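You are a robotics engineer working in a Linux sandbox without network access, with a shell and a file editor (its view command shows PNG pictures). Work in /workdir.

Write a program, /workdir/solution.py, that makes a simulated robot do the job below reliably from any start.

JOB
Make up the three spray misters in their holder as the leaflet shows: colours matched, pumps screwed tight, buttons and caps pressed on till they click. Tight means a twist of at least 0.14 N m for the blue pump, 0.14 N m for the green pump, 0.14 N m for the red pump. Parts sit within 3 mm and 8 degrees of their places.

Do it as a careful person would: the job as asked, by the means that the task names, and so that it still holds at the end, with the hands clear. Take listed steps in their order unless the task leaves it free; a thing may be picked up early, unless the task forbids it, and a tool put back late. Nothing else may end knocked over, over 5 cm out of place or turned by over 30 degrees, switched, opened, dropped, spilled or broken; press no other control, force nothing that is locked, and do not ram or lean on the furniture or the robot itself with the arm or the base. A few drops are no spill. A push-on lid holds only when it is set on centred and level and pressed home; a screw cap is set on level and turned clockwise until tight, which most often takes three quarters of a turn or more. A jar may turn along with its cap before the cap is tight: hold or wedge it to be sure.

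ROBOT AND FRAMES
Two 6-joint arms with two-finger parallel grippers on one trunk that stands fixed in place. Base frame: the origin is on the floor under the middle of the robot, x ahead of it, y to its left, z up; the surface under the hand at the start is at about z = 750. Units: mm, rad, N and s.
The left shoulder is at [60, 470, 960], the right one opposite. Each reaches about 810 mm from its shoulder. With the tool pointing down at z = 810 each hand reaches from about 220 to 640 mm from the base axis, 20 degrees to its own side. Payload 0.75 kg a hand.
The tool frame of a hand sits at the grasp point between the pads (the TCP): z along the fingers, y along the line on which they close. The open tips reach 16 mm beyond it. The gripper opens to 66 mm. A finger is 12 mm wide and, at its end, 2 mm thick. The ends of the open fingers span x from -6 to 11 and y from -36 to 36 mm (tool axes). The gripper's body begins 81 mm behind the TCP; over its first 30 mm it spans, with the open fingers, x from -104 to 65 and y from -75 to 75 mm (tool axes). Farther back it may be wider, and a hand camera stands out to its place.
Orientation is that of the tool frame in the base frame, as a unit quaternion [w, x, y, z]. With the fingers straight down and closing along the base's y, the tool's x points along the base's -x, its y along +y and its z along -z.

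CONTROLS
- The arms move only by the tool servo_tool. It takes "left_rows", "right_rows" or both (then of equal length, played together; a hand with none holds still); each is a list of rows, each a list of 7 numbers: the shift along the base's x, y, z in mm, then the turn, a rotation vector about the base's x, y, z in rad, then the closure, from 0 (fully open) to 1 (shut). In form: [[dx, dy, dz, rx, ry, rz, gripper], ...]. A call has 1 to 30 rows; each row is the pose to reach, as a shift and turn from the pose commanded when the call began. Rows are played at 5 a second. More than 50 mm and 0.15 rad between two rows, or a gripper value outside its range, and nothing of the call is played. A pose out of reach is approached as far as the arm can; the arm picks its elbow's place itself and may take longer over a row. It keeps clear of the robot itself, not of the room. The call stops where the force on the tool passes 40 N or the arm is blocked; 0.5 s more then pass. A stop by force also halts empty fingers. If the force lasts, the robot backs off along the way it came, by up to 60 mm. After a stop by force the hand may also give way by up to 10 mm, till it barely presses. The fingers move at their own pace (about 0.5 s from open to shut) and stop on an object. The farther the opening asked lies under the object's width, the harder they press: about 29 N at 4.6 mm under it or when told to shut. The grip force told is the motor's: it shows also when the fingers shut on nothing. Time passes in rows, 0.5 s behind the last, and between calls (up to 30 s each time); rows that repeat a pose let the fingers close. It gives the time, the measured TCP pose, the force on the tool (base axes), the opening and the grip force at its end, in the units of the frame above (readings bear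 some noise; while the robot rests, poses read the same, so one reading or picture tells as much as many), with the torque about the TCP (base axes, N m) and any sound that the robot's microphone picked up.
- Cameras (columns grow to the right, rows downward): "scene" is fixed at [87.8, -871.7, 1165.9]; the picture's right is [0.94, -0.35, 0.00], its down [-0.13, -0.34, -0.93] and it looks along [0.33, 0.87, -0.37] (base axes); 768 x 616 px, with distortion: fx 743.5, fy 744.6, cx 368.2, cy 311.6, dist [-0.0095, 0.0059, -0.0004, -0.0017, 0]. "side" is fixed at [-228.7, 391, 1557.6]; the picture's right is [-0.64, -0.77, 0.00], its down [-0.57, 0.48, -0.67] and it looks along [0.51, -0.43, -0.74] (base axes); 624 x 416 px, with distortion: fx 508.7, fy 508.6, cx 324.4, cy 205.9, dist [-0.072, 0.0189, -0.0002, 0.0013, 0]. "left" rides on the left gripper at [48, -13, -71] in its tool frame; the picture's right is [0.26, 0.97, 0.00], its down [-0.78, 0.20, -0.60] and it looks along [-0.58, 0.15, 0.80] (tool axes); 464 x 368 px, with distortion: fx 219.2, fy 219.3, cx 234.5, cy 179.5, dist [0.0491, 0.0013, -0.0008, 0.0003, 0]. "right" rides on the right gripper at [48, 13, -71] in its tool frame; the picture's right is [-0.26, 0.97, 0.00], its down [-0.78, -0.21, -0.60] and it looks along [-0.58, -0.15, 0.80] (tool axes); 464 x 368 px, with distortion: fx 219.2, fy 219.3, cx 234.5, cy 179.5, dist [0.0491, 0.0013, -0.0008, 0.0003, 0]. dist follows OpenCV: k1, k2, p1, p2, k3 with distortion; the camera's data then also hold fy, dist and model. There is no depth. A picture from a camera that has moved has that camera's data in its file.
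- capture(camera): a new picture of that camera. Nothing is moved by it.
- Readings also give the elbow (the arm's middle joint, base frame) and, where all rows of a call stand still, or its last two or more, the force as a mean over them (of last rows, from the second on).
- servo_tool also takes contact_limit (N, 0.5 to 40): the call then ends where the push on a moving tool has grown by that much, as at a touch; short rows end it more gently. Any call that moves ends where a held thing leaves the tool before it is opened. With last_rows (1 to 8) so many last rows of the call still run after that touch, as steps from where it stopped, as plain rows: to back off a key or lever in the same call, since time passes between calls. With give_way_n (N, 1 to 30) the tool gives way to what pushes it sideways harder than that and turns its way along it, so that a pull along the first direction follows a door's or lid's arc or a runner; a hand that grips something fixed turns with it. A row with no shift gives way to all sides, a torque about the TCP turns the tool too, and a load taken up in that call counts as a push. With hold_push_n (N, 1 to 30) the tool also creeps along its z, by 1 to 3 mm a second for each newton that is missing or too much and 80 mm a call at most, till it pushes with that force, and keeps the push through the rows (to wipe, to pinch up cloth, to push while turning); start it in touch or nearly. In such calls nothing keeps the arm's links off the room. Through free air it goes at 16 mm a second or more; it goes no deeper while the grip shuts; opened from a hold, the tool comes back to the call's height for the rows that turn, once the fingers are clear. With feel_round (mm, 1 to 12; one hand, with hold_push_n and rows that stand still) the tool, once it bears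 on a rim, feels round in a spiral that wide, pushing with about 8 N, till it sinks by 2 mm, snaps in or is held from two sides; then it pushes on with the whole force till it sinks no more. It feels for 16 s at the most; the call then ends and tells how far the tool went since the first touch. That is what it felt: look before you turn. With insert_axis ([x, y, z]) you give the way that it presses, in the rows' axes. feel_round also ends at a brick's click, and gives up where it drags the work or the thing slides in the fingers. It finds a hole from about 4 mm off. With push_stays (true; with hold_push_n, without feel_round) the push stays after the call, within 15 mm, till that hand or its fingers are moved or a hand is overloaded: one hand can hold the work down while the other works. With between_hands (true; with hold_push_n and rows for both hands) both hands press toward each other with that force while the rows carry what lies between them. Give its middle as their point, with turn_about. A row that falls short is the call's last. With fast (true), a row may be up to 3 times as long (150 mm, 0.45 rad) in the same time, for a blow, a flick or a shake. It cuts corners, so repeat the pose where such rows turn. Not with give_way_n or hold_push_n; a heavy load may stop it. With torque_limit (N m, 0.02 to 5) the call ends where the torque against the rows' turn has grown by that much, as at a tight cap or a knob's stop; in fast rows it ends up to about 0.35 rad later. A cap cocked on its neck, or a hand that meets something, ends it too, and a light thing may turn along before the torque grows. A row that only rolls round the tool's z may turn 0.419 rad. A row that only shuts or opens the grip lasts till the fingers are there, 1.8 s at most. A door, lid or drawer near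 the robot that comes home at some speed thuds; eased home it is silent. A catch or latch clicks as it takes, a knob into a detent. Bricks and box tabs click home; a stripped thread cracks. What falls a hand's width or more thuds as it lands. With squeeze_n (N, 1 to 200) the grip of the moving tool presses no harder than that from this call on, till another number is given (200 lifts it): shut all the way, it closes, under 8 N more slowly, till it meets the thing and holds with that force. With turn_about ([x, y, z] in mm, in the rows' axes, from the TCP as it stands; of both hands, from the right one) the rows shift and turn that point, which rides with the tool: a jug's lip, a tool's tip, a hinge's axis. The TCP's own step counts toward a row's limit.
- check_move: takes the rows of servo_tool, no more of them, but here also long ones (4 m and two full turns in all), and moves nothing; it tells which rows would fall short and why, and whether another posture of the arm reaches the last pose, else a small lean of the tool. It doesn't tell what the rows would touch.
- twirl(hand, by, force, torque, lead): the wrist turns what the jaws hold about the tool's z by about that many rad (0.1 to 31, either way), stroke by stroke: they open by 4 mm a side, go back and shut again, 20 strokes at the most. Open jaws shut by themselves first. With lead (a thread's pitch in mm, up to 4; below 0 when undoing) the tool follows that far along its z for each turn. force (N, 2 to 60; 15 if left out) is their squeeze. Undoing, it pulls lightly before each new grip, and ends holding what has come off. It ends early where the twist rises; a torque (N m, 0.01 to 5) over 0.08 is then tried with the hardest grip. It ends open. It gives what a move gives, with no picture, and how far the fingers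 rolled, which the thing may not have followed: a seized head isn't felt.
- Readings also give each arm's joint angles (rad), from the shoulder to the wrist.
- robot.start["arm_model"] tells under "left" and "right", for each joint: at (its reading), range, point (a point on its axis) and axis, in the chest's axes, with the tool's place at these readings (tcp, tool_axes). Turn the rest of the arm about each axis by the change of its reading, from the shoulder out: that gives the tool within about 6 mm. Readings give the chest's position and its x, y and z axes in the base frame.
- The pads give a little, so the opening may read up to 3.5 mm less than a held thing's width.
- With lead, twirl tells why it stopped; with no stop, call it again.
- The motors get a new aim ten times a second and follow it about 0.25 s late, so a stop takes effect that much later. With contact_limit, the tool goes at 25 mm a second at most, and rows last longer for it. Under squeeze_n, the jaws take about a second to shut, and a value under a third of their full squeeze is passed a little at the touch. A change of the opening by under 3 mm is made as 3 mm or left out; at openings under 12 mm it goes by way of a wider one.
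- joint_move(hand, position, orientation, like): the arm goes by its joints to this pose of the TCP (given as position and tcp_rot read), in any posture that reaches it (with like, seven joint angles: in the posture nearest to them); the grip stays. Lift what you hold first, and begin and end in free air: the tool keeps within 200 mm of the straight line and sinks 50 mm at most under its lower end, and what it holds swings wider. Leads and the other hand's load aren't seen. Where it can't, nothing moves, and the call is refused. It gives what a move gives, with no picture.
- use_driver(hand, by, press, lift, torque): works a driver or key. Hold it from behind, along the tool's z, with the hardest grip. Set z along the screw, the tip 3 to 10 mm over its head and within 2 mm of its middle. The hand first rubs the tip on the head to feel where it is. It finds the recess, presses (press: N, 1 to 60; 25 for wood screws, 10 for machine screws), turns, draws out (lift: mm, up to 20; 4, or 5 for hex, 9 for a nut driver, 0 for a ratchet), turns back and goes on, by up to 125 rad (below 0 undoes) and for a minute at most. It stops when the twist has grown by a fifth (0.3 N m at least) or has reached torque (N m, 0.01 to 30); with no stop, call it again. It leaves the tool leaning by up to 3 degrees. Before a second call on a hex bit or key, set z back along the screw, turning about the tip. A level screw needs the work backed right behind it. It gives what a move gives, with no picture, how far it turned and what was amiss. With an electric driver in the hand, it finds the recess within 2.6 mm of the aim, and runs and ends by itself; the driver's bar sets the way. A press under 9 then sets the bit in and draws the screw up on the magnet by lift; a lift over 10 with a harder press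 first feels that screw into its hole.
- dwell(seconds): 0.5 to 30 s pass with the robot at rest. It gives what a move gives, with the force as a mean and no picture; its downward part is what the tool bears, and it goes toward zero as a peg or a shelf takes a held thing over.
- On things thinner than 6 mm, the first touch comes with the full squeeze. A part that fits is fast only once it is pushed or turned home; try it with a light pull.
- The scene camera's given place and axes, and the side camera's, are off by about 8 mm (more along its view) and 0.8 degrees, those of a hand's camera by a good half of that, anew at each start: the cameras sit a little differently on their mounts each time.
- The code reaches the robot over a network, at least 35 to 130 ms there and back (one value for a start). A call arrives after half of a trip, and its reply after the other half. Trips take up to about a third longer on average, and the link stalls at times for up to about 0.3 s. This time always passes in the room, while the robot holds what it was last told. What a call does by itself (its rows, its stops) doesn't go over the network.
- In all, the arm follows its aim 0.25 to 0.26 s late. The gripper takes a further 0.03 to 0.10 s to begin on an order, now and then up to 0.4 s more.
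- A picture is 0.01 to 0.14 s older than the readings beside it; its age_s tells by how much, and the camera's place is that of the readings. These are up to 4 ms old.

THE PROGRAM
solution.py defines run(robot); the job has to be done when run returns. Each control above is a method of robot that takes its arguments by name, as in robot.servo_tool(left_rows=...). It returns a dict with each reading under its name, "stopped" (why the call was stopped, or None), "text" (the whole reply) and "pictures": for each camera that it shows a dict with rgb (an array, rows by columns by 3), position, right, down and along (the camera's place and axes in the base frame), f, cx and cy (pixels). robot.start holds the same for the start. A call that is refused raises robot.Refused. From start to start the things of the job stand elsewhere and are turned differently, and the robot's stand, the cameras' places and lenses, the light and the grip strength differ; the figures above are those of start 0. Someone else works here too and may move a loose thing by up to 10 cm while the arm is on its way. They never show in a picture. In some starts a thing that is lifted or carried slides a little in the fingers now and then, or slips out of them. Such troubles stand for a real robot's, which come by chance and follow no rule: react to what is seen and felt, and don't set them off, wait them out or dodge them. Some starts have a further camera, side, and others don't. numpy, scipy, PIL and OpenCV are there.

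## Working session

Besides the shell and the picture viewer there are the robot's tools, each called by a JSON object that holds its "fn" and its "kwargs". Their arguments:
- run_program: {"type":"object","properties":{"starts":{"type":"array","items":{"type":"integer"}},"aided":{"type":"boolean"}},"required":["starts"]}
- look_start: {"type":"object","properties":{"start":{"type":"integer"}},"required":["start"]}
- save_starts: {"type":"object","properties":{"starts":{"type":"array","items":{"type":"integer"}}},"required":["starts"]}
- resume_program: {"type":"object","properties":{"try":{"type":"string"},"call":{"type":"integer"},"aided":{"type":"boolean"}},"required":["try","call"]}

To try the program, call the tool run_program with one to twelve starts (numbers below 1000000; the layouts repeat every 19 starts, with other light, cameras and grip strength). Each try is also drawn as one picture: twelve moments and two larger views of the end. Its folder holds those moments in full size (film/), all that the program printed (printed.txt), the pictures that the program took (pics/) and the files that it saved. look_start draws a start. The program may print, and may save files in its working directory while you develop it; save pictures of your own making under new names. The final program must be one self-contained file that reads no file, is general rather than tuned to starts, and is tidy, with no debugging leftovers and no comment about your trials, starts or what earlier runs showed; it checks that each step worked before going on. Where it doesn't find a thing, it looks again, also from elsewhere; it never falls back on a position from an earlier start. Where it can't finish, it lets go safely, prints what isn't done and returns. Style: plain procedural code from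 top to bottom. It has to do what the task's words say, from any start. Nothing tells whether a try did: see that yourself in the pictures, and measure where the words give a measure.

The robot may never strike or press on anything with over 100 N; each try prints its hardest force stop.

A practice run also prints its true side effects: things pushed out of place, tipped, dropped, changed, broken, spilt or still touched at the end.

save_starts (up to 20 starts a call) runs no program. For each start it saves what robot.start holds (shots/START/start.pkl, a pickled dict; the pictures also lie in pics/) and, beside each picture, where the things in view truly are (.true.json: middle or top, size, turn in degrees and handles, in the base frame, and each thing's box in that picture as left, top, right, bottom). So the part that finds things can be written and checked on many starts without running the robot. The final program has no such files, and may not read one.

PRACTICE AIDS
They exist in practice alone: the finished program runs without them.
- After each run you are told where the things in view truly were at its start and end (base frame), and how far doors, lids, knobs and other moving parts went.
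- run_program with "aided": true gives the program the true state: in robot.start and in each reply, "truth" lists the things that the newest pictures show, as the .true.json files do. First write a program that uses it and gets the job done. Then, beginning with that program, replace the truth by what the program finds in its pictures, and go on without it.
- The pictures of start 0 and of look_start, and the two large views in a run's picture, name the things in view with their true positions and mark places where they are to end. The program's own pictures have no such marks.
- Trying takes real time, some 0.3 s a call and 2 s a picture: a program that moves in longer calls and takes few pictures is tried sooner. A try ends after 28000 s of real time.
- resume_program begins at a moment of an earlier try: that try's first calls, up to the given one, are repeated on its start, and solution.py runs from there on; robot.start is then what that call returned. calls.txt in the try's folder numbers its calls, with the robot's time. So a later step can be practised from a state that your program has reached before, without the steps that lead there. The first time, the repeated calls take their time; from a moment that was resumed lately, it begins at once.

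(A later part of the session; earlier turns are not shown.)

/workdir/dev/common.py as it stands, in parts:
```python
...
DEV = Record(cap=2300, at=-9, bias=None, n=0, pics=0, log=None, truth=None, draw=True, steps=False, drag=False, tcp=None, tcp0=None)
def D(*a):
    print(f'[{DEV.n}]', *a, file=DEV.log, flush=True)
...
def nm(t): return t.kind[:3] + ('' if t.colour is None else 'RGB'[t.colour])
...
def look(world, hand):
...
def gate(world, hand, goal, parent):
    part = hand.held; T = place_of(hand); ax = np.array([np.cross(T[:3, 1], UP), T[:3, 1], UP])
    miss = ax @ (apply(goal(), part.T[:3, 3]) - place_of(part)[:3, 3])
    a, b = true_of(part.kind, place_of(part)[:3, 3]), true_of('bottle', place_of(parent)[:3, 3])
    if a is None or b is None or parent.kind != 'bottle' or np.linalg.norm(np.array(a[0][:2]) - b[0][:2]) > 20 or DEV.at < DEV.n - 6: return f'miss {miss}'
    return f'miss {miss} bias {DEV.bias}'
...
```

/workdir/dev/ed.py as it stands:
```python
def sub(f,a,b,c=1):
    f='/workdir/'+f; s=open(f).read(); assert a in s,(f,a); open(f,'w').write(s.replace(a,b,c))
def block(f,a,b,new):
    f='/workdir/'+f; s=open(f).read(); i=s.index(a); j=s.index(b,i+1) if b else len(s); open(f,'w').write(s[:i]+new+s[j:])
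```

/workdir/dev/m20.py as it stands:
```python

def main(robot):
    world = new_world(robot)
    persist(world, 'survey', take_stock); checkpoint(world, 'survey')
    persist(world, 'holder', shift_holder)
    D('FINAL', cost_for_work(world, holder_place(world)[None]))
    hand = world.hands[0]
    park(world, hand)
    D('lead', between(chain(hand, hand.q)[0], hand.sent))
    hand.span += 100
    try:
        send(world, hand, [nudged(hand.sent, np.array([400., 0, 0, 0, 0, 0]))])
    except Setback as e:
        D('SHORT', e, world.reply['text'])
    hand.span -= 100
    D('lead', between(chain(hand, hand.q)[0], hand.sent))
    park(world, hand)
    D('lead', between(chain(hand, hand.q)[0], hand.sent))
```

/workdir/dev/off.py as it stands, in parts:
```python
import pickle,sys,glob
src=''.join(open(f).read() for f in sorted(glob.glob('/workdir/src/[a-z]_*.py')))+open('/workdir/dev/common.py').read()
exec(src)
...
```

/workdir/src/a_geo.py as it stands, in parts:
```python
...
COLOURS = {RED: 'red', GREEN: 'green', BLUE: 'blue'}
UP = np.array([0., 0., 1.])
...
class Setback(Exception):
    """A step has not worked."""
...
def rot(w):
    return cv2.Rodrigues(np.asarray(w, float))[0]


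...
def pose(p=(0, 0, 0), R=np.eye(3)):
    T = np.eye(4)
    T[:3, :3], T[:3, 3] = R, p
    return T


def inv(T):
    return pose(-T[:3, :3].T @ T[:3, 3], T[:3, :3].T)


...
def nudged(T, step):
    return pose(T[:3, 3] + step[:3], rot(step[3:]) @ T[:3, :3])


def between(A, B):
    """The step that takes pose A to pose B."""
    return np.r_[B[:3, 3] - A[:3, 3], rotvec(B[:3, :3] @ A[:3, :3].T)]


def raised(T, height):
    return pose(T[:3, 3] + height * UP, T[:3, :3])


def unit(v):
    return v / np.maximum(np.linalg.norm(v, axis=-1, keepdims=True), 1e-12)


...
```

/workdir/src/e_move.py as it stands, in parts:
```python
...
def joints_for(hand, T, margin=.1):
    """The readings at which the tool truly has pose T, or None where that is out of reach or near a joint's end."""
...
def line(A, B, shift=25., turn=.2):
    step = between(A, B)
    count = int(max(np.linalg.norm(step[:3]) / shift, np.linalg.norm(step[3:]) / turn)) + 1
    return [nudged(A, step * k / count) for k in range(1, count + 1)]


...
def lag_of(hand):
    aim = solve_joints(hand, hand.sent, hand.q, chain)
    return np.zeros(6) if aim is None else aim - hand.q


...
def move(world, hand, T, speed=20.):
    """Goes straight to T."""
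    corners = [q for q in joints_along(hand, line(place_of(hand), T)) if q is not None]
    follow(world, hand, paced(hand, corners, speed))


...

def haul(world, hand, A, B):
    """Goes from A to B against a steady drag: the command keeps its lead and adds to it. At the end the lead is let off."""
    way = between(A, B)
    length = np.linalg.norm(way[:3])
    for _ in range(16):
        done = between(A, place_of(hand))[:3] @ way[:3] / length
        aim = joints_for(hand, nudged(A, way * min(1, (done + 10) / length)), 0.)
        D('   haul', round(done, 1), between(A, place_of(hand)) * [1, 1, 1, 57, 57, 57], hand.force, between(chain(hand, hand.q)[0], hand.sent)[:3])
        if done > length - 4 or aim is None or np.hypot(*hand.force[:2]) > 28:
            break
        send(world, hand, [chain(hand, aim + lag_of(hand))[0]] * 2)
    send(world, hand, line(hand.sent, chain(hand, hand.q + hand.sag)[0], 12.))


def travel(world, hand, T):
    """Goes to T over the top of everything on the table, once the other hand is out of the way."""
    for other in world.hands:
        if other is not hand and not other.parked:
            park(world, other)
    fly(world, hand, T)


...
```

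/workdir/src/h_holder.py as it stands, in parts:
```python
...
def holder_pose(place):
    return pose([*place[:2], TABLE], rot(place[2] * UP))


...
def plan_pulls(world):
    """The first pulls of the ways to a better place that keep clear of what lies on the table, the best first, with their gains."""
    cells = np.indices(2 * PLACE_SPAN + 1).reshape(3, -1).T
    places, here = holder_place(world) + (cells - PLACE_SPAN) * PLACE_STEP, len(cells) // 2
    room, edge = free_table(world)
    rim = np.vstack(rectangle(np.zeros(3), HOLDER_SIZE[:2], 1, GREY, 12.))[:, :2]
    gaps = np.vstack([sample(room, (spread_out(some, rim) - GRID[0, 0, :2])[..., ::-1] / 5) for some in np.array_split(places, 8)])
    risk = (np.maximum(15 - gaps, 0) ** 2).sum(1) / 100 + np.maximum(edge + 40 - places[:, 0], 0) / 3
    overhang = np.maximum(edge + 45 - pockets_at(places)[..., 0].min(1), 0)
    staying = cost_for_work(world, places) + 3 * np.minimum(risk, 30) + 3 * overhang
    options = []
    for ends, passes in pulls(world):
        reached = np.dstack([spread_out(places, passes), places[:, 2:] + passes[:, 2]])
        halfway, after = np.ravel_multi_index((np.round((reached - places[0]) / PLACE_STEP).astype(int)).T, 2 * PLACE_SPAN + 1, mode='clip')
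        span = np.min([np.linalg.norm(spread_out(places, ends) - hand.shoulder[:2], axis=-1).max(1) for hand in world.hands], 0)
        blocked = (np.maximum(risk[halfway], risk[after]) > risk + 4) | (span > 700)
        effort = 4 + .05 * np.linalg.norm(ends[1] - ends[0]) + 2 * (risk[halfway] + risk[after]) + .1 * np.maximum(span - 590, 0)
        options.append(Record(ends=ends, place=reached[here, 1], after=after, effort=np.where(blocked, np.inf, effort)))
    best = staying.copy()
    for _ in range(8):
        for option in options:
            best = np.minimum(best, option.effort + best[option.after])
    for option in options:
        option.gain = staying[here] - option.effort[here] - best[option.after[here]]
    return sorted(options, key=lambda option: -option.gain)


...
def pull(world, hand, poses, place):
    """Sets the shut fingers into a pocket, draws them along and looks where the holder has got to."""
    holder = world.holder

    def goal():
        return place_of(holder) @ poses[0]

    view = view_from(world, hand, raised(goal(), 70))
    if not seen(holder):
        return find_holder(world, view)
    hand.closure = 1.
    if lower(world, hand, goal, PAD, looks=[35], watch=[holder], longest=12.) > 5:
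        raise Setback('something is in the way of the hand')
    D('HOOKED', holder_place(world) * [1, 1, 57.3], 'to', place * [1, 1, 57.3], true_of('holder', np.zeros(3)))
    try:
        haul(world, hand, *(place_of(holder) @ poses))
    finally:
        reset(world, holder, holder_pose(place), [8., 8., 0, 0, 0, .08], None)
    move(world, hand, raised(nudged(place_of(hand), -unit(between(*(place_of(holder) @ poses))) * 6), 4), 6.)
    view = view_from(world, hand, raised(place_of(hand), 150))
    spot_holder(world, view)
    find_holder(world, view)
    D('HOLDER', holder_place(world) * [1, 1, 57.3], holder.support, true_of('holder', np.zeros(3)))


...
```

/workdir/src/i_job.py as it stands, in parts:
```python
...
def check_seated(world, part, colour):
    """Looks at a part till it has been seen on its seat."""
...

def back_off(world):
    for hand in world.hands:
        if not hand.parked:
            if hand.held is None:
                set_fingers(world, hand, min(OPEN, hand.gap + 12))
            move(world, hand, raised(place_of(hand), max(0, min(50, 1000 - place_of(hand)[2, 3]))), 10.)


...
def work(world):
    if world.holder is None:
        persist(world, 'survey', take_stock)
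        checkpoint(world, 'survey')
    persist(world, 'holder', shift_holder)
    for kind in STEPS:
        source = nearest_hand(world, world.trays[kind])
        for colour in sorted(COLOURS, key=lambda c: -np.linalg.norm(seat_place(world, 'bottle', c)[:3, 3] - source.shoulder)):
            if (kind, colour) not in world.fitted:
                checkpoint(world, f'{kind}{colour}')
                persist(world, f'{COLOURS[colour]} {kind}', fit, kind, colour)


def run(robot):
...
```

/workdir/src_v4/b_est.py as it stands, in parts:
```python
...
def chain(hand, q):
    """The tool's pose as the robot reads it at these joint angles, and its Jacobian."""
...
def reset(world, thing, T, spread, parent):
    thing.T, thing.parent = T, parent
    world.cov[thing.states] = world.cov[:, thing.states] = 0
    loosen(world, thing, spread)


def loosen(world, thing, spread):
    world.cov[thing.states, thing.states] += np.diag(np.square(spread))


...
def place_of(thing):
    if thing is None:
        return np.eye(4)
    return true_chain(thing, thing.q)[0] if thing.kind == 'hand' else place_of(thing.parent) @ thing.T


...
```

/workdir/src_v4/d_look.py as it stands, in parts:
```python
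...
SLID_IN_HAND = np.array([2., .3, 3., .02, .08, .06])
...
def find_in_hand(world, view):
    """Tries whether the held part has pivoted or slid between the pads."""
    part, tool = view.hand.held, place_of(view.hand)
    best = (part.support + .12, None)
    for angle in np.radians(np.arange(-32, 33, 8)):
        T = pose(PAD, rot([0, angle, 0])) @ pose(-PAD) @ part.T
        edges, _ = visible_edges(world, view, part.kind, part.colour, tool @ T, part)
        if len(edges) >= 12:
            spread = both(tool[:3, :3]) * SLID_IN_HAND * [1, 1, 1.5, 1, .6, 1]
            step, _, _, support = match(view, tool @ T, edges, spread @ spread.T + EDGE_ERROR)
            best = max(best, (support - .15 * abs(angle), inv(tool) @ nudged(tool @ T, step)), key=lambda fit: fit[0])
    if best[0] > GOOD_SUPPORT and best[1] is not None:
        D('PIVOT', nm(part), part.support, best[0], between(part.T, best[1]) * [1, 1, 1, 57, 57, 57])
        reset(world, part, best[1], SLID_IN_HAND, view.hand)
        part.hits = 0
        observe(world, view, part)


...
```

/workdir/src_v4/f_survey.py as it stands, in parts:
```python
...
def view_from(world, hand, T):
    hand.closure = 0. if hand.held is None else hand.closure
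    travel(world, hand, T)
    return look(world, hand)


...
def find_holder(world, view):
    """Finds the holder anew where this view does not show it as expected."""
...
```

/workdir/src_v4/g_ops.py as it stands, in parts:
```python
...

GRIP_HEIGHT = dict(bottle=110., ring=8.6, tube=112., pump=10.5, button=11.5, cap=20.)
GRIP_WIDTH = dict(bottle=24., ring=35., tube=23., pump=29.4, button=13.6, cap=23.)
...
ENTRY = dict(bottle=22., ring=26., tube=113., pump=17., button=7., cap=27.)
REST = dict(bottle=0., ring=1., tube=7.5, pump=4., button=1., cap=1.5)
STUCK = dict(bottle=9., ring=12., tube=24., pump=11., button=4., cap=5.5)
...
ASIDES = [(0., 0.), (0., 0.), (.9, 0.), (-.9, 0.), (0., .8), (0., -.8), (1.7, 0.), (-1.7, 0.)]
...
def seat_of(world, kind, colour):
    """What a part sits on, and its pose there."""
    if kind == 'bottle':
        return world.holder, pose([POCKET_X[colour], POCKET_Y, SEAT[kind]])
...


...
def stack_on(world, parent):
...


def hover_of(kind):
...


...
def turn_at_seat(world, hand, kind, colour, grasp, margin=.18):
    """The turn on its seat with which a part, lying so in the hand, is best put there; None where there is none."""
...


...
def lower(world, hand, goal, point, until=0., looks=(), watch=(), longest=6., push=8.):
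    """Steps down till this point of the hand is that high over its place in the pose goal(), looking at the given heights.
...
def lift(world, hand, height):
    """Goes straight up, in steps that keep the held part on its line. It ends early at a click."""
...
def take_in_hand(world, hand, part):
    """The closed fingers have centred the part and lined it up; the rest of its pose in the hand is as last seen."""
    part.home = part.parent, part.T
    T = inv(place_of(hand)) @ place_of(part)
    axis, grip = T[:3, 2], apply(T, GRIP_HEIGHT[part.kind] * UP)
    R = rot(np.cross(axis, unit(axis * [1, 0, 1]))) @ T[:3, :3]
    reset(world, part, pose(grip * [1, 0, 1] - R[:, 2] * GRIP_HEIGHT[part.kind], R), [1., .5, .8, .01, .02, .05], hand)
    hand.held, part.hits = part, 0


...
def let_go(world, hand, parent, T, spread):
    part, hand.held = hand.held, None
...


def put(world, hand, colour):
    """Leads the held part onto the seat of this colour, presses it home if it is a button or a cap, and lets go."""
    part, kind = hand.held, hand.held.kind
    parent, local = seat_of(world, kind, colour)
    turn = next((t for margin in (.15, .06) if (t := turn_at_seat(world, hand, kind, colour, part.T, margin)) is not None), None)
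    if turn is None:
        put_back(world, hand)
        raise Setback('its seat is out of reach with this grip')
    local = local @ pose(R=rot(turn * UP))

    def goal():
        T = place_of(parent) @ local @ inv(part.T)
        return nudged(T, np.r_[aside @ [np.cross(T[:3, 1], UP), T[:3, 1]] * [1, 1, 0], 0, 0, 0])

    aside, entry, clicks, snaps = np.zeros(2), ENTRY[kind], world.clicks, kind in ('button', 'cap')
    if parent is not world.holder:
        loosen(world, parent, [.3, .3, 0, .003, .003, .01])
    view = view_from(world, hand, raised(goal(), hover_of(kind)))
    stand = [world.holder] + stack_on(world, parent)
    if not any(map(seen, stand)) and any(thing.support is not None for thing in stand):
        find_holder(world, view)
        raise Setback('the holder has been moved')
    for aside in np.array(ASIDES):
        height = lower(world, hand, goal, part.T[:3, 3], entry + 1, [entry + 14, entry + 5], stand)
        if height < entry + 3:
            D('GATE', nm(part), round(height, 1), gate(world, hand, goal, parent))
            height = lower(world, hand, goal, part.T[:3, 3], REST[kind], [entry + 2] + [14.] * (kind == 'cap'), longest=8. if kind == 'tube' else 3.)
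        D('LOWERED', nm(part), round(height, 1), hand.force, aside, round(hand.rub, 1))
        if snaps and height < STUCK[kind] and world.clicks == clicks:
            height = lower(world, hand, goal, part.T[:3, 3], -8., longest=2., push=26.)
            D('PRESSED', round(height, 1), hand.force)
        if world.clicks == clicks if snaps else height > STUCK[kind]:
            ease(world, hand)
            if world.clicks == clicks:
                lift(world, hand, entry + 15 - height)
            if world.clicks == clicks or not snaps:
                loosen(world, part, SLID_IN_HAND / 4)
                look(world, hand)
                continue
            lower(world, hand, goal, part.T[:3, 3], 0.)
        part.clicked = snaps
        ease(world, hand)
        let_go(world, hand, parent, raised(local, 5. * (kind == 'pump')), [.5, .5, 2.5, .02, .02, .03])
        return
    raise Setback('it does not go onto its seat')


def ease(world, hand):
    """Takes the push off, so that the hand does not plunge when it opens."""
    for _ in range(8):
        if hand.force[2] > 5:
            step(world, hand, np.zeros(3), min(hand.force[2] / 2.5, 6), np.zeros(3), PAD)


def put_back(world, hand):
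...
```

```bash
cd /workdir; grep -v -e CHECKP -e "  step" runs/019_start26/log.txt | awk -F'[][]' '$2>=120 && $2<=400' | cut -c1-150 | head -90
```

```text
[121] look r [ 438.8 -218.2  927.8] botR:0.73 hol:0.96 gap 21.1 held p=[ 1.4 -0.6 10.8] ax=[0.2 0.1]
[124] look r [ 439.8 -220.9  917. ] botR:0.72 hol:0.96 gap 21.1 held p=[ 1.4 -0.6 10.9] ax=[0.2 0.1]
[128] look r [ 440.  -221.1  908. ] botR:0.72 hol:0.95 gap 21.1 held p=[ 1.4 -0.6 11. ] ax=[0.2 0.1]
[129] GATE botR 22.2 miss [  1.6  -0.8 -22.2]
[130] look r [ 440.4 -220.9  905.2] botR:0.75 hol:0.93 gap 21.1 held p=[ 1.4 -0.6 11. ] ax=[0.2 0.2]
[140] LOWERED botR 0.6 [ 0.4 -0.4  2.6] [0. 0.] 2.1
[143] TRUTH red bottle [ 434. -218.  845.] 1 -> [ 434. -217.  822.] 0
[143] look r [ 436.7 -223.3  914.7] botR:0.91 hol:0.90 
[143] SEATED botR 0.2 0.5 ([434.0, -217.0, 822.0], -68.0, 0, [762.0, 882.0])
[143] plan botG 2 left [323.   8.]
[146] look l [539.4 272.4 918.2] botG:0.93 
[150] look l [537.4 275.7 895. ] botG:0.93 
[155] look l [537.5 275.3 879.3] botG:0.94 
[158] gap 20.7
[159] look l [537.3 274.9 873.7] botG:0.71 gap 20.7 held p=[2.4 0.7 9.3] ax=[-8.1 -0.1]
[161] look l [536.6 275.4 896.4] botG:0.69 gap 20.7 held p=[2.4 0.7 9.3] ax=[-8.1 -0.1]
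[163] look l [368.6 -41.4 936. ] botG:0.69 hol:0.93 rinG:0.60 rinB:0.88 gap 20.4 held p=[2.4 0.6 9.4] ax=[-8.2 -0.2]
[169] look l [370.8 -34.8 915.5] botG:0.69 hol:0.87 rinG:0.66 rinB:0.89 gap 20.4 held p=[2.4 0.6 9.4] ax=[-8.2 -0.2]
[174] look l [371.2 -35.4 907.3] botG:0.66 hol:0.94 rinG:0.69 rinB:0.93 gap 20.4 held p=[2.4 0.5 9.5] ax=[-8.2 -0.2]
[175] GATE botG 18.8 miss [ -0.3  -0.7 -18.8]
[176] look l [370.9 -35.1 900.4] botG:0.66 hol:0.93 rinG:0.71 rinB:0.92 gap 20.4 held p=[2.4 0.5 9.5] ax=[-8.2 -0.2]
[178] LOWERED botG 18.5 [ 4.9 -7.1  9.8] [0. 0.] 2.4
[184] look l [369.  -37.1 924. ] botG:0.56 hol:0.91 rinG:0.66 rinB:0.90 gap 20.4 held p=[3.  0.5 9.5] ax=[-8.2 -0.2]
[186] look l [370.1 -36.3 915.8] botG:0.57 hol:0.89 rinG:0.65 rinB:0.91 gap 20.4 held p=[3.1 0.5 9.5] ax=[-8.3 -0.2]
[192] look l [371.3 -35.7 904.8] botG:0.58 hol:0.91 rinG:0.69 rinB:0.88 gap 20.4 held p=[3.1 0.5 9.5] ax=[-8.3 -0.2]
[192] GATE botG 23.0 miss [ -0.7   0.2 -23. ]
[193] look l [371.3 -35.7 904.8] botG:0.60 hol:0.89 rinG:0.65 rinB:0.92 gap 20.4 held p=[3.1 0.5 9.5] ax=[-8.3 -0.2]
[195] LOWERED botG 18.7 [ 3.2 -7.5  8.6] [0. 0.] 2.1
[200] look l [371.1 -35.2 917.2] botG:0.63 hol:0.89 rinG:0.63 rinB:0.89 gap 20.4 held p=[4.2 0.5 9.6] ax=[-8.4 -0.3]
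[201] look l [371.  -35.3 917.2] botG:0.61 hol:0.89 rinG:0.63 rinB:0.89 gap 20.4 held p=[4.3 0.6 9.5] ax=[-8.4 -0.3]
[207] look l [372.8 -34.1 907.1] botG:0.60 hol:0.92 rinG:0.63 rinB:0.92 gap 20.4 held p=[4.2 0.6 9.4] ax=[-8.4 -0.3]
[210] GATE botG 22.9 miss [ -0.6   0.3 -22.9]
[211] look l [372.8 -34.6 904.8] botG:0.56 hol:0.91 rinG:0.71 rinB:0.90 gap 20.4 held p=[4.1 0.6 9.2] ax=[-8.5 -0.3]
[217] LOWERED botG 19.1 [ 2.2 -3.8 10.7] [0.9 0. ] 1.0
[223] look l [372.9 -36.6 922.2] botG:0.41 hol:0.91 rinG:0.61 rinB:0.81 gap 20.4 held p=[4.1 0.6 9.2] ax=[-8.5 -0.3]
[225] look l [371.3 -34.1 917.1] botG:0.35 hol:0.90 rinG:0.65 rinB:0.93 gap 20.4 held p=[4.1 0.6 9.2] ax=[-8.5 -0.3]
[231] look l [369.9 -34.3 908.2] botG:0.45 hol:0.92 rinG:0.65 rinB:0.89 gap 20.4 held p=[4.1 0.6 9.2] ax=[-8.5 -0.3]
[235] GATE botG 22.4 miss [  0.1   1.  -22.4]
[236] PIVOT botG 0.5555555555555555 0.6772334293948126 [ 0.7 -0.4  0.3  0.5  0.5  2. ]
[236] look l [370.1 -35.1 904. ] botG:0.77 hol:0.92 rinG:0.73 rinB:0.91 gap 20.4 held p=[2.1 0.  9.7] ax=[-10.7  -0.7]
[239] LOWERED botG 19.8 [ 5.4 -6.6  8.4] [-0.9  0. ] 1.3
[244] look l [371.  -33.6 916.6] botG:0.29 hol:0.78 rinG:0.65 rinB:0.88 gap 20.1 held p=[2.1 0.  9.7] ax=[-10.7  -0.7]
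[245] look l [371.  -33.6 916.6] botG:0.29 hol:0.77 rinG:0.63 rinB:0.85 gap 20.1 held p=[2.1 0.  9.7] ax=[-10.7  -0.7]
[249] look l [369.5 -30.9 908.6] botG:0.32 hol:0.81 rinG:0.66 rinB:0.90 gap 20.1 held p=[2.1 0.  9.7] ax=[-10.7  -0.7]
[252] GATE botG 22.4 miss [ -0.    0.8 -22.4]
[253] look l [368.9 -30.5 904.1] botG:0.32 hol:0.86 rinG:0.76 rinB:0.92 gap 20.1 held p=[2.1 0.  9.7] ax=[-10.7  -0.7]
[260] LOWERED botG 20.3 [ 2.1 -3.1  9.2] [0.  0.8] 1.2
[266] look l [370.5 -35.9 917.5] botG:0.25 hol:0.75 rinG:0.65 rinB:0.78 gap 20.1 held p=[2.1 0.  9.7] ax=[-10.7  -0.7]
[267] look l [370.5 -36.  917.6] botG:0.25 hol:0.76 rinG:0.61 rinB:0.78 gap 20.1 held p=[2.1 0.  9.7] ax=[-10.7  -0.7]
[272] look l [368.1 -34.2 908.1] botG:0.26 hol:0.77 rinG:0.66 rinB:0.89 gap 20.1 held p=[2.1 0.  9.7] ax=[-10.7  -0.7]
[278] GATE botG 20.4 miss [ -1.    1.  -20.4]
[279] look l [369.2 -33.4 902.1] botG:0.25 hol:0.83 rinG:0.68 rinB:0.90 gap 20.1 held p=[2.1 0.  9.7] ax=[-10.7  -0.7]
[285] LOWERED botG 20.0 [ 3.9 -4.7 10.7] [ 0.  -0.8] 0.8
[291] look l [370.1 -36.5 918.7] botG:0.25 hol:0.80 rinG:0.65 rinB:0.78 gap 20.1 held p=[2.1 0.  9.7] ax=[-10.7  -0.7]
[293] look l [371.3 -33.7 917. ] botG:0.26 hol:0.80 rinG:0.68 rinB:0.85 gap 20.1 held p=[2.1 0.  9.7] ax=[-10.7  -0.7]
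[300] look l [370.3 -33.8 906.8] botG:0.28 hol:0.80 rinG:0.68 rinB:0.85 gap 20.1 held p=[2.1 0.  9.7] ax=[-10.7  -0.7]
[302] GATE botG 23.4 miss [ -0.    0.1 -23.4]
[303] look l [371.4 -34.3 905.2] botG:0.28 hol:0.79 rinG:0.69 rinB:0.86 gap 20.1 held p=[2.1 0.  9.7] ax=[-10.7  -0.7]
[306] LOWERED botG 19.5 [ 4.  -4.9  9.9] [1.7 0. ] 4.2
[312] look l [371.7 -34.7 921.3] botG:0.25 hol:0.78 rinG:0.68 rinB:0.84 gap 20.1 held p=[2.1 0.  9.7] ax=[-10.7  -0.7]
[314] look l [367.2 -33.9 916.3] botG:0.21 hol:0.78 rinG:0.68 rinB:0.85 gap 20.1 held p=[2.1 0.  9.7] ax=[-10.7  -0.7]
[322] look l [366.7 -34.1 905.8] botG:0.25 hol:0.93 rinG:0.74 rinB:0.88 gap 20.1 held p=[2.1 0.  9.7] ax=[-10.7  -0.7]
[324] GATE botG 23.6 miss [  0.5  -0.3 -23.6]
[325] look l [366.6 -34.2 905.5] botG:0.28 hol:0.91 rinG:0.69 rinB:0.84 gap 20.1 held p=[2.1 0.  9.7] ax=[-10.7  -0.7]
[328] LOWERED botG 20.0 [ 3.9 -5.8  8.8] [-1.7  0. ] 2.1
[334] look l [367.3 -35.3 922.8] botG:0.25 hol:0.79 rinG:0.68 rinB:0.84 gap 20.1 held p=[2.1 0.  9.7] ax=[-10.7  -0.7]
[334] SETBACK green bottle it does not go onto its seat
[337] look l [541.  278.4 924.1] botG:0.37 botB:0.85 gap 20.1 held p=[2.1 0.  9.7] ax=[-10.7  -0.7]
[353] TRUTH green bottle [528. 282. 864.] 7 -> [519. 285. 814.] 0
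[353] look l [543.  271.7 907. ] botG:0.64 botB:0.89 
[353] SETBACK green bottle its seat is out of reach with this grip
[355] plan botG 2 left [323.   8.]
[357] look l [535.4 279.  923.4] botG:0.96 
[361] look l [533.9 278.8 900.7] botG:0.94 
[366] look l [533.5 278.1 880.6] botG:0.92 
[371] gap 20.4
[372] look l [533.4 279.1 874.9] botG:0.71 gap 20.4 held p=[ 2.2  0.3 10. ] ax=[-8. -0.]
[374] look l [532.  279.4 899. ] botG:0.71 gap 20.4 held p=[ 2.2  0.3 10.1] ax=[-8. -0.]
[376] look l [369.  -43.  929.2] botG:0.73 hol:0.92 rinG:0.66 rinB:0.84 gap 20.4 held p=[ 2.2  0.4 10.1] ax=[-8.  -0.1]
[380] look l [372.3 -32.7 909.3] botG:0.75 hol:0.95 rinG:0.61 rinB:0.85 gap 20.4 held p=[ 2.2  0.3 10.1] ax=[-8.  -0.1]
[384] GATE botG 23.2 miss [  0.7   0.1 -23.2]
[385] look l [371.4 -35.2 905.5] botG:0.73 hol:0.95 rinG:0.65 rinB:0.82 gap 20.4 held p=[ 2.2  0.3 10.1] ax=[-8. -0.]
[400] LOWERED botG 0.6 [0.6 0.  2.2] [0. 0.] 1.4
```

```bash
cd /workdir; python -c "
import cv2,numpy as np
ims=[cv2.imread(f'runs/019_start26/o{n:04d}.jpg')[100:600,200:760] for n in (174,176,184,223,245,385)]
cv2.imwrite('/tmp/m.png',np.vstack([np.hstack(ims[:3]),np.hstack(ims[3:])]))"; grep -v -e CHECKP runs/019_start26/log.txt | awk -F'[][]' '$2>=163 && $2<=184' | cut -c1-150
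```

```text
[163] look l [368.6 -41.4 936. ] botG:0.69 hol:0.93 rinG:0.60 rinB:0.88 gap 20.4 held p=[2.4 0.6 9.4] ax=[-8.2 -0.2]
[164]    step [ -8.4   2.6 -54.4] drop 6.0 went 14.4 behind 0.0 F [  8.  -11.5   0.4]
[165]    step [  0.7  -1.8 -40. ] drop 5.1 went -8.6 behind 4.3 F [-5.4  9.  -1.6]
[166]    step [ -2.4   1.6 -48.6] drop 6.0 went 11.5 behind 0.0 F [ 2.9 -6.4  0.1]
[167]    step [  0.2  -0.  -37.1] drop 4.2 went -1.4 behind 3.6 F [-4.8  8.  -1.4]
[168]    step [ -0.7  -0.3 -38.5] drop 4.7 went 4.6 behind 2.9 F [ 1.5 -2.2  1.9]
[169] look l [370.8 -34.8 915.5] botG:0.69 hol:0.87 rinG:0.66 rinB:0.89 gap 20.4 held p=[2.4 0.6 9.4] ax=[-8.2 -0.2]
[170]    step [ -1.7  -0.4 -33.8] drop 3.2 went 2.6 behind 3.1 F [-4.4  9.  -2.5]
[171]    step [  0.9  -0.9 -31.2] drop 2.5 went 1.6 behind 3.6 F [-3.8  5.9 -0.9]
[172]    step [  0.4  -1.  -29.7] drop 2.0 went 0.5 behind 4.8 F [ 0.4 -2.4  1.7]
[173]    step [ -1.   -0.7 -29.1] drop 1.8 went 3.3 behind 3.1 F [ 0.9 -1.   0.6]
[174] look l [371.2 -35.4 907.3] botG:0.66 hol:0.94 rinG:0.69 rinB:0.93 gap 20.4 held p=[2.4 0.5 9.5] ax=[-8.2 -0.2]
[175]    step [ -0.3  -0.8 -25.6] drop 1.8 went 6.8 behind 0.0 F [ 3.7 -7.4  4.6]
[175] GATE botG 18.8 miss [ -0.3  -0.7 -18.8]
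[176] look l [370.9 -35.1 900.4] botG:0.66 hol:0.93 rinG:0.71 rinB:0.92 gap 20.4 held p=[2.4 0.5 9.5] ax=[-8.2 -0.2]
[177]    step [  0.3  -0.7 -18.8] drop 3.0 went 0.1 behind 2.5 F [ 6.  -6.1  7.4]
[178]    step [ -0.3  -1.1 -18.7] drop 3.0 went 0.2 behind 4.8 F [ 4.9 -7.1  9.8]
[178] LOWERED botG 18.5 [ 4.9 -7.1  9.8] [0. 0.] 2.4
[184] look l [369.  -37.1 924. ] botG:0.56 hol:0.91 rinG:0.66 rinB:0.90 gap 20.4 held p=[3.  0.5 9.5] ax=[-8.2 -0.2]
```

View /tmp/m.png

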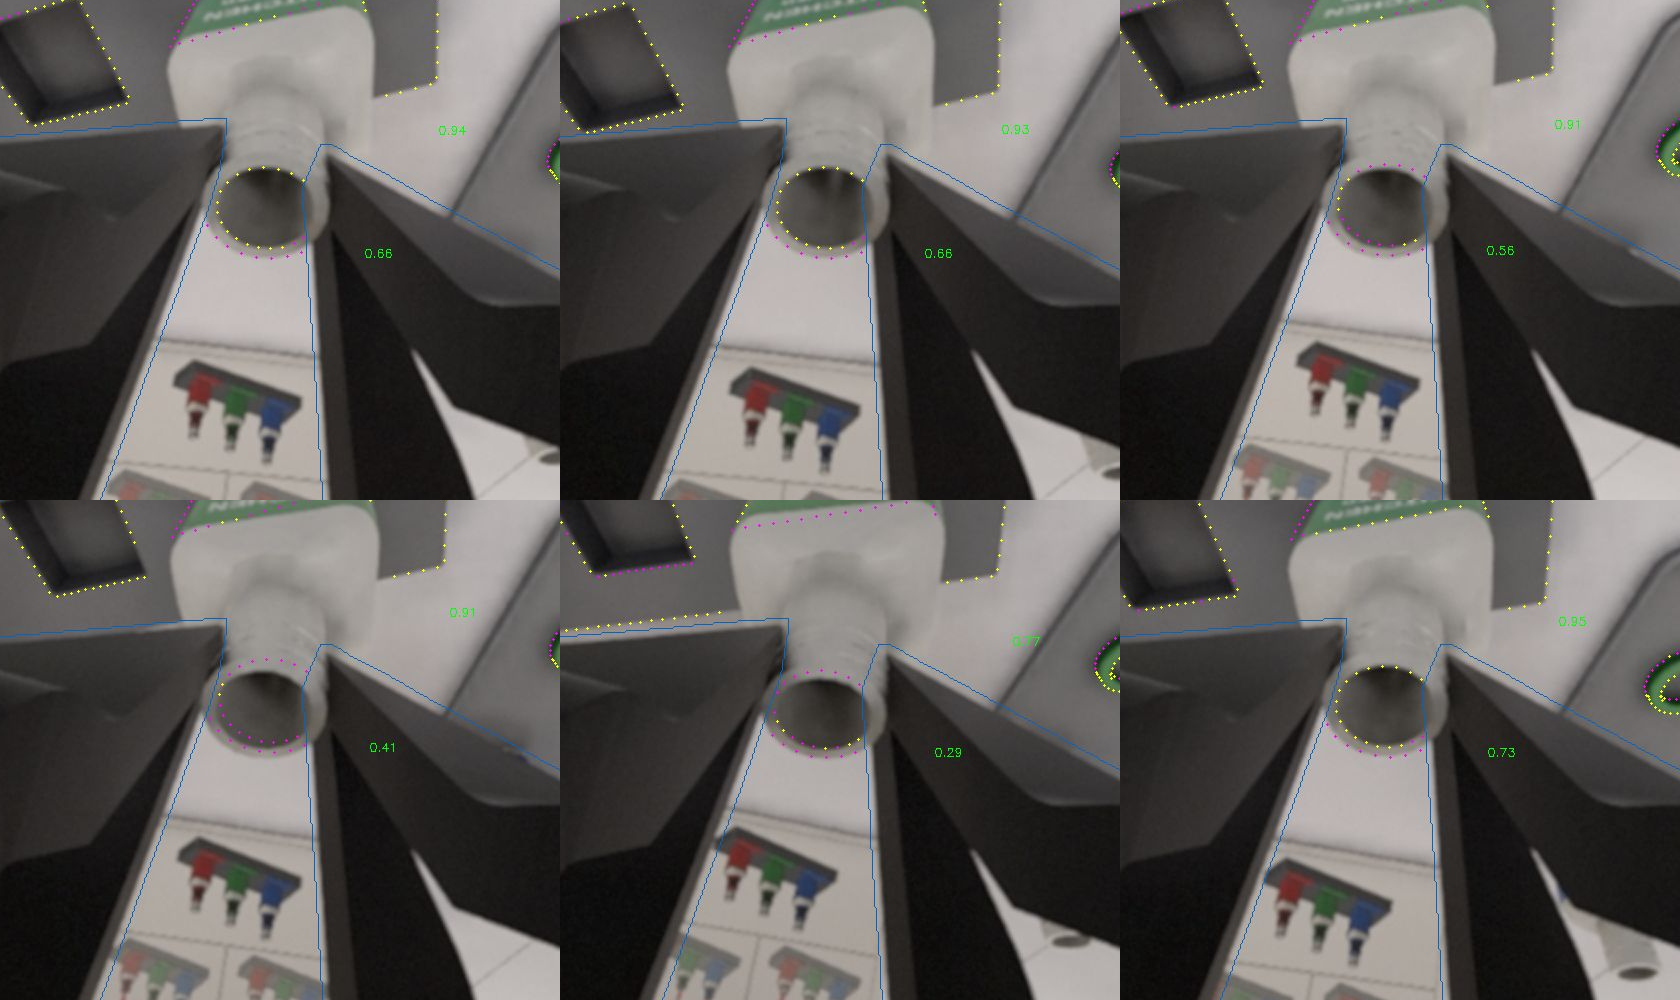

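```bash
cd /workdir; cat > dev/stats.py <<'EOF'
import re,sys,glob,collections,numpy as np
runs=sorted(f for a in sys.argv[1:] for f in glob.glob(f'/workdir/runs/{a}_start*/log.txt'))
tries=collections.defaultdict(list); gates=collections.defaultdict(list); jerk=collections.defaultdict(list)
num=lambda s:[float(x) for x in re.findall(r'-?\d+\.?\d*',s)]
for f in runs:
    cur=None; s=f.split('start')[1].split('/')[0]
    for l in open(f):
        w=l.split()
        if len(w)<2: continue
        if w[1]=='plan':
            cur=dict(kind=w[2][:3],tilt=num(l.split('[')[-1])[-1],n=0,s=s,at=w[0],g=[],hand=w[4]); tries[cur['kind']].append(cur); placing=False
        elif cur and w[1]=='gap': placing=True
        elif cur and w[1]=='LOWERED': cur['n']+=1
        elif cur and w[1]=='SEATED': cur['seat']=(w[3],w[4]); cur=None
        elif cur and w[1]=='GATE':
            m=num(l.split('miss')[1]); cur['g'].append(m)
        elif cur and w[1]=='step' and placing:
            d,wn=num(l.split('drop')[1])[:2]
            if d<3.1 and num(l.split('F')[1])[2]<6: jerk[cur['tilt']].append(wn-d)
for k,v in tries.items():
    print(k,len(v),'first-try',sum(t['n']==1 for t in v),'others',[(t['s'],t['at'],t['tilt'],t['n']) for t in v if t['n']!=1])
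    g=np.array([t['g'][0][:2] for t in v if t['g']]); b=np.array([t['g'][0][3:6] for t in v if t['g'] and len(t['g'][0])>=6])
    print('    gate miss rms',np.sqrt((g**2).mean(0)).round(2),'max',np.abs(g).max(0), 'bias',b.mean(0).round(2) if len(b) else '',b.std(0).round(2) if len(b) else '')
for t,j in sorted(jerk.items()): j=np.array(j); print('tilt',t,len(j),'jerk sd',j.std().round(2),'>2.5:',(np.abs(j)>2.5).mean().round(3))
EOF
python dev/stats.py 019
```

```text
bot 47 first-try 42 others [('20', '[214]', 0.0, 2), ('26', '[143]', 8.0, 8), ('26', '[449]', 8.0, 2), ('33', '[123]', 8.0, 3), ('51', '[90]', 16.0, 0)]
    gate miss rms [1.14 1.18] max [3.9 5. ] bias  
rin 47 first-try 38 others [('20', '[370]', 0.0, 2), ('21', '[288]', 16.0, 3), ('26', '[671]', 0.0, 2), ('31', '[362]', 16.0, 2), ('33', '[346]', 16.0, 0), ('33', '[445]', 16.0, 2), ('38', '[195]', 0.0, 2), ('51', '[228]', 16.0, 2), ('51', '[298]', 0.0, 0)]
    gate miss rms [0.71 0.46] max [2.9 1.3] bias [-0.2   0.16 -0.6 ] [0.53 0.51 0.56]
tub 31 first-try 30 others [('51', '[452]', 0.0, 0)]
    gate miss rms [1.3  1.46] max [2.6 6.2] bias [ 0.66 -0.   -0.04] [0.85 0.71 0.61]
pum 28 first-try 20 others [('20', '[651]', 28.0, 5), ('20', '[817]', 16.0, 0), ('20', '[898]', 16.0, 0), ('24', '[871]', 0.0, 2), ('25', '[712]', 16.0, 2), ('25', '[859]', 0.0, 2), ('38', '[568]', 8.0, 2), ('51', '[626]', 22.0, 2)]
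    gate miss rms [0.76 0.46] max [2. 1.] bias [ 0.35 -0.02  0.14] [0.85 0.43 0.61]
but 24 first-try 19 others [('24', '[1008]', 8.0, 0), ('31', '[1099]', 0.0, 2), ('38', '[933]', 16.0, 2), ('51', '[1033]', 28.0, 0), ('51', '[1046]', 28.0, 0)]
    gate miss rms [0.85 0.58] max [2.5 1.5] bias [-0.53  0.19 -0.22] [0.7  0.47 0.91]
cap 21 first-try 20 others [('51', '[1189]', 28.0, 2)]
    gate miss rms [1.12 0.93] max [3.  2.9] bias [-0.1  -0.01 -0.76] [0.6  0.44 0.82]
tilt 0.0 1495 jerk sd 1.58 >2.5: 0.084
tilt 8.0 600 jerk sd 1.93 >2.5: 0.145
tilt 16.0 409 jerk sd 1.93 >2.5: 0.127
tilt 22.0 62 jerk sd 2.67 >2.5: 0.274
tilt 28.0 136 jerk sd 2.48 >2.5: 0.235
tilt 34.0 16 jerk sd 2.35 >2.5: 0.188
```

```bash
cd /workdir; grep -l "" runs/*/log.txt | wc -l; grep -e "left the tool" -e "left the fingers" -e thud runs/*/log.txt | grep -v STOPPED | cut -c1-170; echo; grep -e PIVOT runs/019*/log.txt | cut -c1-140; echo; grep -e "TRUTH" runs/019*/log.txt | awk '{t=$NF; if (t>12) print}' | cut -c1-150
```

```text
39
runs/014_start10/log.txt:[1117] SOUND ['heard: thud']
runs/015_start13/log.txt:[950] SETBACK blue button it has left the fingers
runs/015_start8/log.txt:[79] SETBACK holder stopped in row 8 (left hand): the held thing left the tool; the commanded pose is now the measured one
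runs/017_start27/log.txt:[648] SOUND ['heard: thud']
runs/019_start51/log.txt:[586] SETBACK red tube stopped in row 3 (right hand): the held thing left the tool; the commanded pose is now the measured one

runs/019_start20/log.txt:[676] PIVOT pumR 0.5555555555555556 0.6827597526797717 [-0.7  0.  -0.2  0.3 -7.8 -1. ]
runs/019_start26/log.txt:[236] PIVOT botG 0.5555555555555555 0.6772334293948126 [ 0.7 -0.4  0.3  0.5  0.5  2. ]
runs/019_start31/log.txt:[1073] PIVOT but 0.6666666666666666 0.8252098951299142 [-0.   0.   1.2  0.   8.  -0. ]
runs/019_start34/log.txt:[254] PIVOT botR 0.5580029368575623 0.7261724659606658 [-0.1 -0.5 -0.3  0.5 -0.1 -0. ]
runs/019_start38/log.txt:[1145] PIVOT cap 0.6564885496183207 0.8439209138409329 [-2.  -0.1  1.   0.5 -2.4 -0.2]
runs/019_start51/log.txt:[1210] PIVOT cap 0.699367088607595 0.8851351351351352 [ 1.7  0.  -2.5  0.3 -1.7 -1.2]

runs/019_start31/log.txt:[1336] TRUTH green bottle [336. -66. 822.] 0 -> [341. -57. 825.] 13
runs/019_start31/log.txt:[1336] TRUTH green neck ring [336. -65. 860.] 0 -> [344. -49. 863.] 13
runs/019_start31/log.txt:[1336] TRUTH dip tube [337. -66. 827.] 0 -> [342. -56. 831.] 13
runs/019_start31/log.txt:[1336] TRUTH green pump [336. -66. 886.] 0 -> [347. -45. 888.] 13
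runs/019_start31/log.txt:[1336] TRUTH spray button [336. -66. 905.] 0 -> [349. -41. 907.] 13
runs/019_start31/log.txt:[1336] TRUTH dust cap [336. -66. 902.] 0 -> [349. -42. 904.] 13
runs/019_start31/log.txt:[1374] TRUTH green bottle [381. -18. 834.] 17 -> [381.  -4. 831.] 33
runs/019_start31/log.txt:[1374] TRUTH green neck ring [391. -11. 871.] 17 -> [389.  16. 863.] 33
runs/019_start31/log.txt:[1374] TRUTH dip tube [383. -17. 839.] 17 -> [382.  -1. 835.] 32
runs/019_start31/log.txt:[1374] TRUTH green pump [396.  -7. 895.] 17 -> [394.  28. 885.] 33
runs/019_start31/log.txt:[1374] TRUTH spray button [401.  -4. 913.] 17 -> [399.  37. 901.] 33
runs/019_start31/log.txt:[1374] TRUTH dust cap [400.  -4. 911.] 17 -> [398.  36. 898.] 33
```

```bash
cd /workdir; cat > /tmp/e2.py <<'EOF'
exec(open('/workdir/dev/ed.py').read())
block('src/e_move.py', "def haul", "def travel", '''def haul(world, hand, A, B):
    """Goes from A to B against a steady drag: the command keeps its lead and adds to it. At the end the lead is let off."""
    way = between(A, B)
    length = np.linalg.norm(way[:3])
    for _ in range(16):
        gone_by = between(A, place_of(hand))[:3]
        done = gone_by @ way[:3] / length
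        aim = joints_for(hand, raised(nudged(A, way * min(1, (done + 10) / length)), np.clip(gone_by[2], -4, 7)), 0.)
        D('   haul', round(done, 1), between(A, place_of(hand)) * [1, 1, 1, 57, 57, 57], hand.force, between(chain(hand, hand.q)[0], hand.sent)[:3])
        if done > length - 5 or aim is None or np.linalg.norm(hand.force) > 28:
            break
        send(world, hand, [chain(hand, aim + lag_of(hand))[0]] * 2)
    send(world, hand, line(hand.sent, chain(hand, hand.q + hand.sag)[0], 12.))


''')
sub('src/h_holder.py', '''    move(world, hand, raised(nudged(place_of(hand), -unit(between(*(place_of(holder) @ poses))) * 6), 4), 6.)
    view = view_from(world, hand, raised(place_of(hand), 150))
''', '''    move(world, hand, nudged(place_of(hand), -6 * unit(between(A, B))), 6.)
    move(world, hand, raised(place_of(hand), 35), 12.)
    view = view_from(world, hand, raised(place_of(hand), 130))
''')
sub('src/h_holder.py', '''    try:
        haul(world, hand, *(place_of(holder) @ poses))
    finally:
        reset(world, holder, holder_pose(place), [8., 8., 0, 0, 0, .08], None)
''', '''    A, B = place_of(holder) @ poses
    haul(world, hand, A, B)
    reset(world, holder, holder_pose(place), [8., 8., 0, 0, 0, .08], None)
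''')
sub('src/h_holder.py', "after=after, effort=np.where(blocked, np.inf, effort)))", "after=np.int32(after), effort=np.float32(np.where(blocked, np.inf, effort))))")
sub('src/h_holder.py', "options.append(Record(ends=ends, place=reached[here, 1], ", "options.append(Record(ends=ends, place=reached[here, 1].copy(), ")
sub('src/d_look.py', "np.arange(-32, 33, 8)", "np.arange(-30, 31, 3)")
sub('src/d_look.py', "* SLID_IN_HAND * [1, 1, 1.5, 1, .6, 1]", "* SLID_IN_HAND * [1, 1, 1.5, 1, .4, 1]")
sub('src/g_ops.py', "button=11.5, cap=20.)", "button=12.5, cap=20.)")
block('src/g_ops.py', "def put(world", "def ease", '''def put(world, hand, colour):
    """Leads the held part onto the seat of this colour, presses it home if it is a button or a cap, and lets go.

    Where that fails the part goes back, to be gripped anew.
    """
    part, kind = hand.held, hand.held.kind
    parent, local = seat_of(world, kind, colour)
    turn = next((t for margin in (.15, .06) if (t := turn_at_seat(world, hand, kind, colour, part.T, margin)) is not None), None)
    if turn is None:
        put_back(world, hand)
        raise Setback('its seat is out of reach with this grip')
    local = local @ pose(R=rot(turn * UP))

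    def goal():
        T = place_of(parent) @ local @ inv(part.T)
        return nudged(T, np.r_[aside @ [np.cross(T[:3, 1], UP), T[:3, 1]] * [1, 1, 0], 0, 0, 0])

    def miss():
        return np.hypot(*(goal() @ part.T - place_of(part))[:2, 3])

    aside, entry, clicks, snaps = np.zeros(2), ENTRY[kind], world.clicks, kind in ('button', 'cap')
    if parent is not world.holder:
        loosen(world, parent, [.3, .3, 0, .003, .003, .01])
    view = view_from(world, hand, raised(goal(), hover_of(kind)))
    stand = [world.holder] + stack_on(world, parent)
    if not any(map(seen, stand)) and any(thing.support is not None for thing in stand):
        find_holder(world, view)
        raise Setback('the holder has been moved')
    for aside in np.array(ASIDES):
        if part.misses > 2 or joints_for(hand, raised(goal(), entry), 0.) is None:
            break
        height = lower(world, hand, goal, part.T[:3, 3], entry + 1, [entry + 14, entry + 5], stand)
        if height < entry + 3 and miss() < (6 if kind == 'tube' else 3):
            D('GATE', nm(part), round(height, 1), gate(world, hand, goal, parent))
            height = lower(world, hand, goal, part.T[:3, 3], REST[kind], [entry + 2] + [14.] * (kind == 'cap'), longest=8. if kind == 'tube' else 3.)
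        D('LOWERED', nm(part), round(height, 1), hand.force, aside, round(hand.rub, 1), round(miss(), 1))
        if snaps and height < STUCK[kind] and miss() < 3 and world.clicks == clicks:
            height = lower(world, hand, goal, part.T[:3, 3], -8., longest=2., push=26.)
            D('PRESSED', round(height, 1), hand.force)
        if world.clicks == clicks if snaps else height > STUCK[kind]:
            ease(world, hand)
            if world.clicks == clicks:
                lift(world, hand, entry + 15 - height)
            if world.clicks == clicks or not snaps:
                loosen(world, part, SLID_IN_HAND / 4)
                look(world, hand)
                continue
            lower(world, hand, goal, part.T[:3, 3], 0.)
        part.clicked = snaps
        ease(world, hand)
        let_go(world, hand, parent, raised(local, 5. * (kind == 'pump')), [.5, .5, 2.5, .02, .02, .03])
        return
    put_back(world, hand)
    raise Setback('it does not go onto its seat')


''')
sub('src/g_ops.py', "    hand.held, part.hits = part, 0\n", "    hand.held, part.hits, part.misses = part, 0, 0\n")
sub('src/i_job.py', '''def back_off(world):''', '''def check_misters(world):
    """Looks over the finished misters; a bottle or cap that is not seen on its seat no longer counts as fitted."""
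    for part in world.things:
        part.support = None
    for colour in COLOURS:
        for kind in 'bottle', 'cap':
            part = world.fitted.pop((kind, colour))
            check_seated(world, part, colour)
            world.fitted[kind, colour] = part


def back_off(world):''')
sub('src/i_job.py', '''fit, kind, colour)
''', '''fit, kind, colour)
    check_misters(world)
''')
open('/workdir/dev/common.py','a').write('''

_send = send
DEV.moves = []
def send(world, hand, poses, **options):
    q0 = hand.q.copy(); c0 = hand.q + lag_of(hand)
    try: return _send(world, hand, poses, **options)
    finally:
        DEV.moves.append((DEV.n, hand.name, sys._getframe(1).f_code.co_name, len(poses), q0, c0, hand.q.copy(), hand.q + lag_of(hand), hand.force.copy(), hand.sag.copy(), hand.held and hand.held.kind))
        if len(DEV.moves) % 50 == 0: pickle.dump(DEV.moves, open('moves.pkl', 'wb'))
''')
EOF
python /tmp/e2.py; grep -n "def work" -A 18 src/i_job.py; sed -i '/hand = world.hands\[0\]/,$d' dev/m20.py; ./build.sh m20
```

```text
143:def work(world):
144-    if world.holder is None:
145-        persist(world, 'survey', take_stock)
146-        checkpoint(world, 'survey')
147-    persist(world, 'holder', shift_holder)
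148-    for kind in STEPS:
149-        source = nearest_hand(world, world.trays[kind])
150-        for colour in sorted(COLOURS, key=lambda c: -np.linalg.norm(seat_place(world, 'bottle', c)[:3, 3] - source.shoulder)):
151-            if (kind, colour) not in world.fitted:
152-                checkpoint(world, f'{kind}{colour}')
153-                persist(world, f'{COLOURS[colour]} {kind}', fit, kind, colour)
154-    check_misters(world)
155-
156-
157-def run(robot):
158-    world = new_world(robot)
159-    try:
160-        work(world)
161-    except Setback as setback:
```

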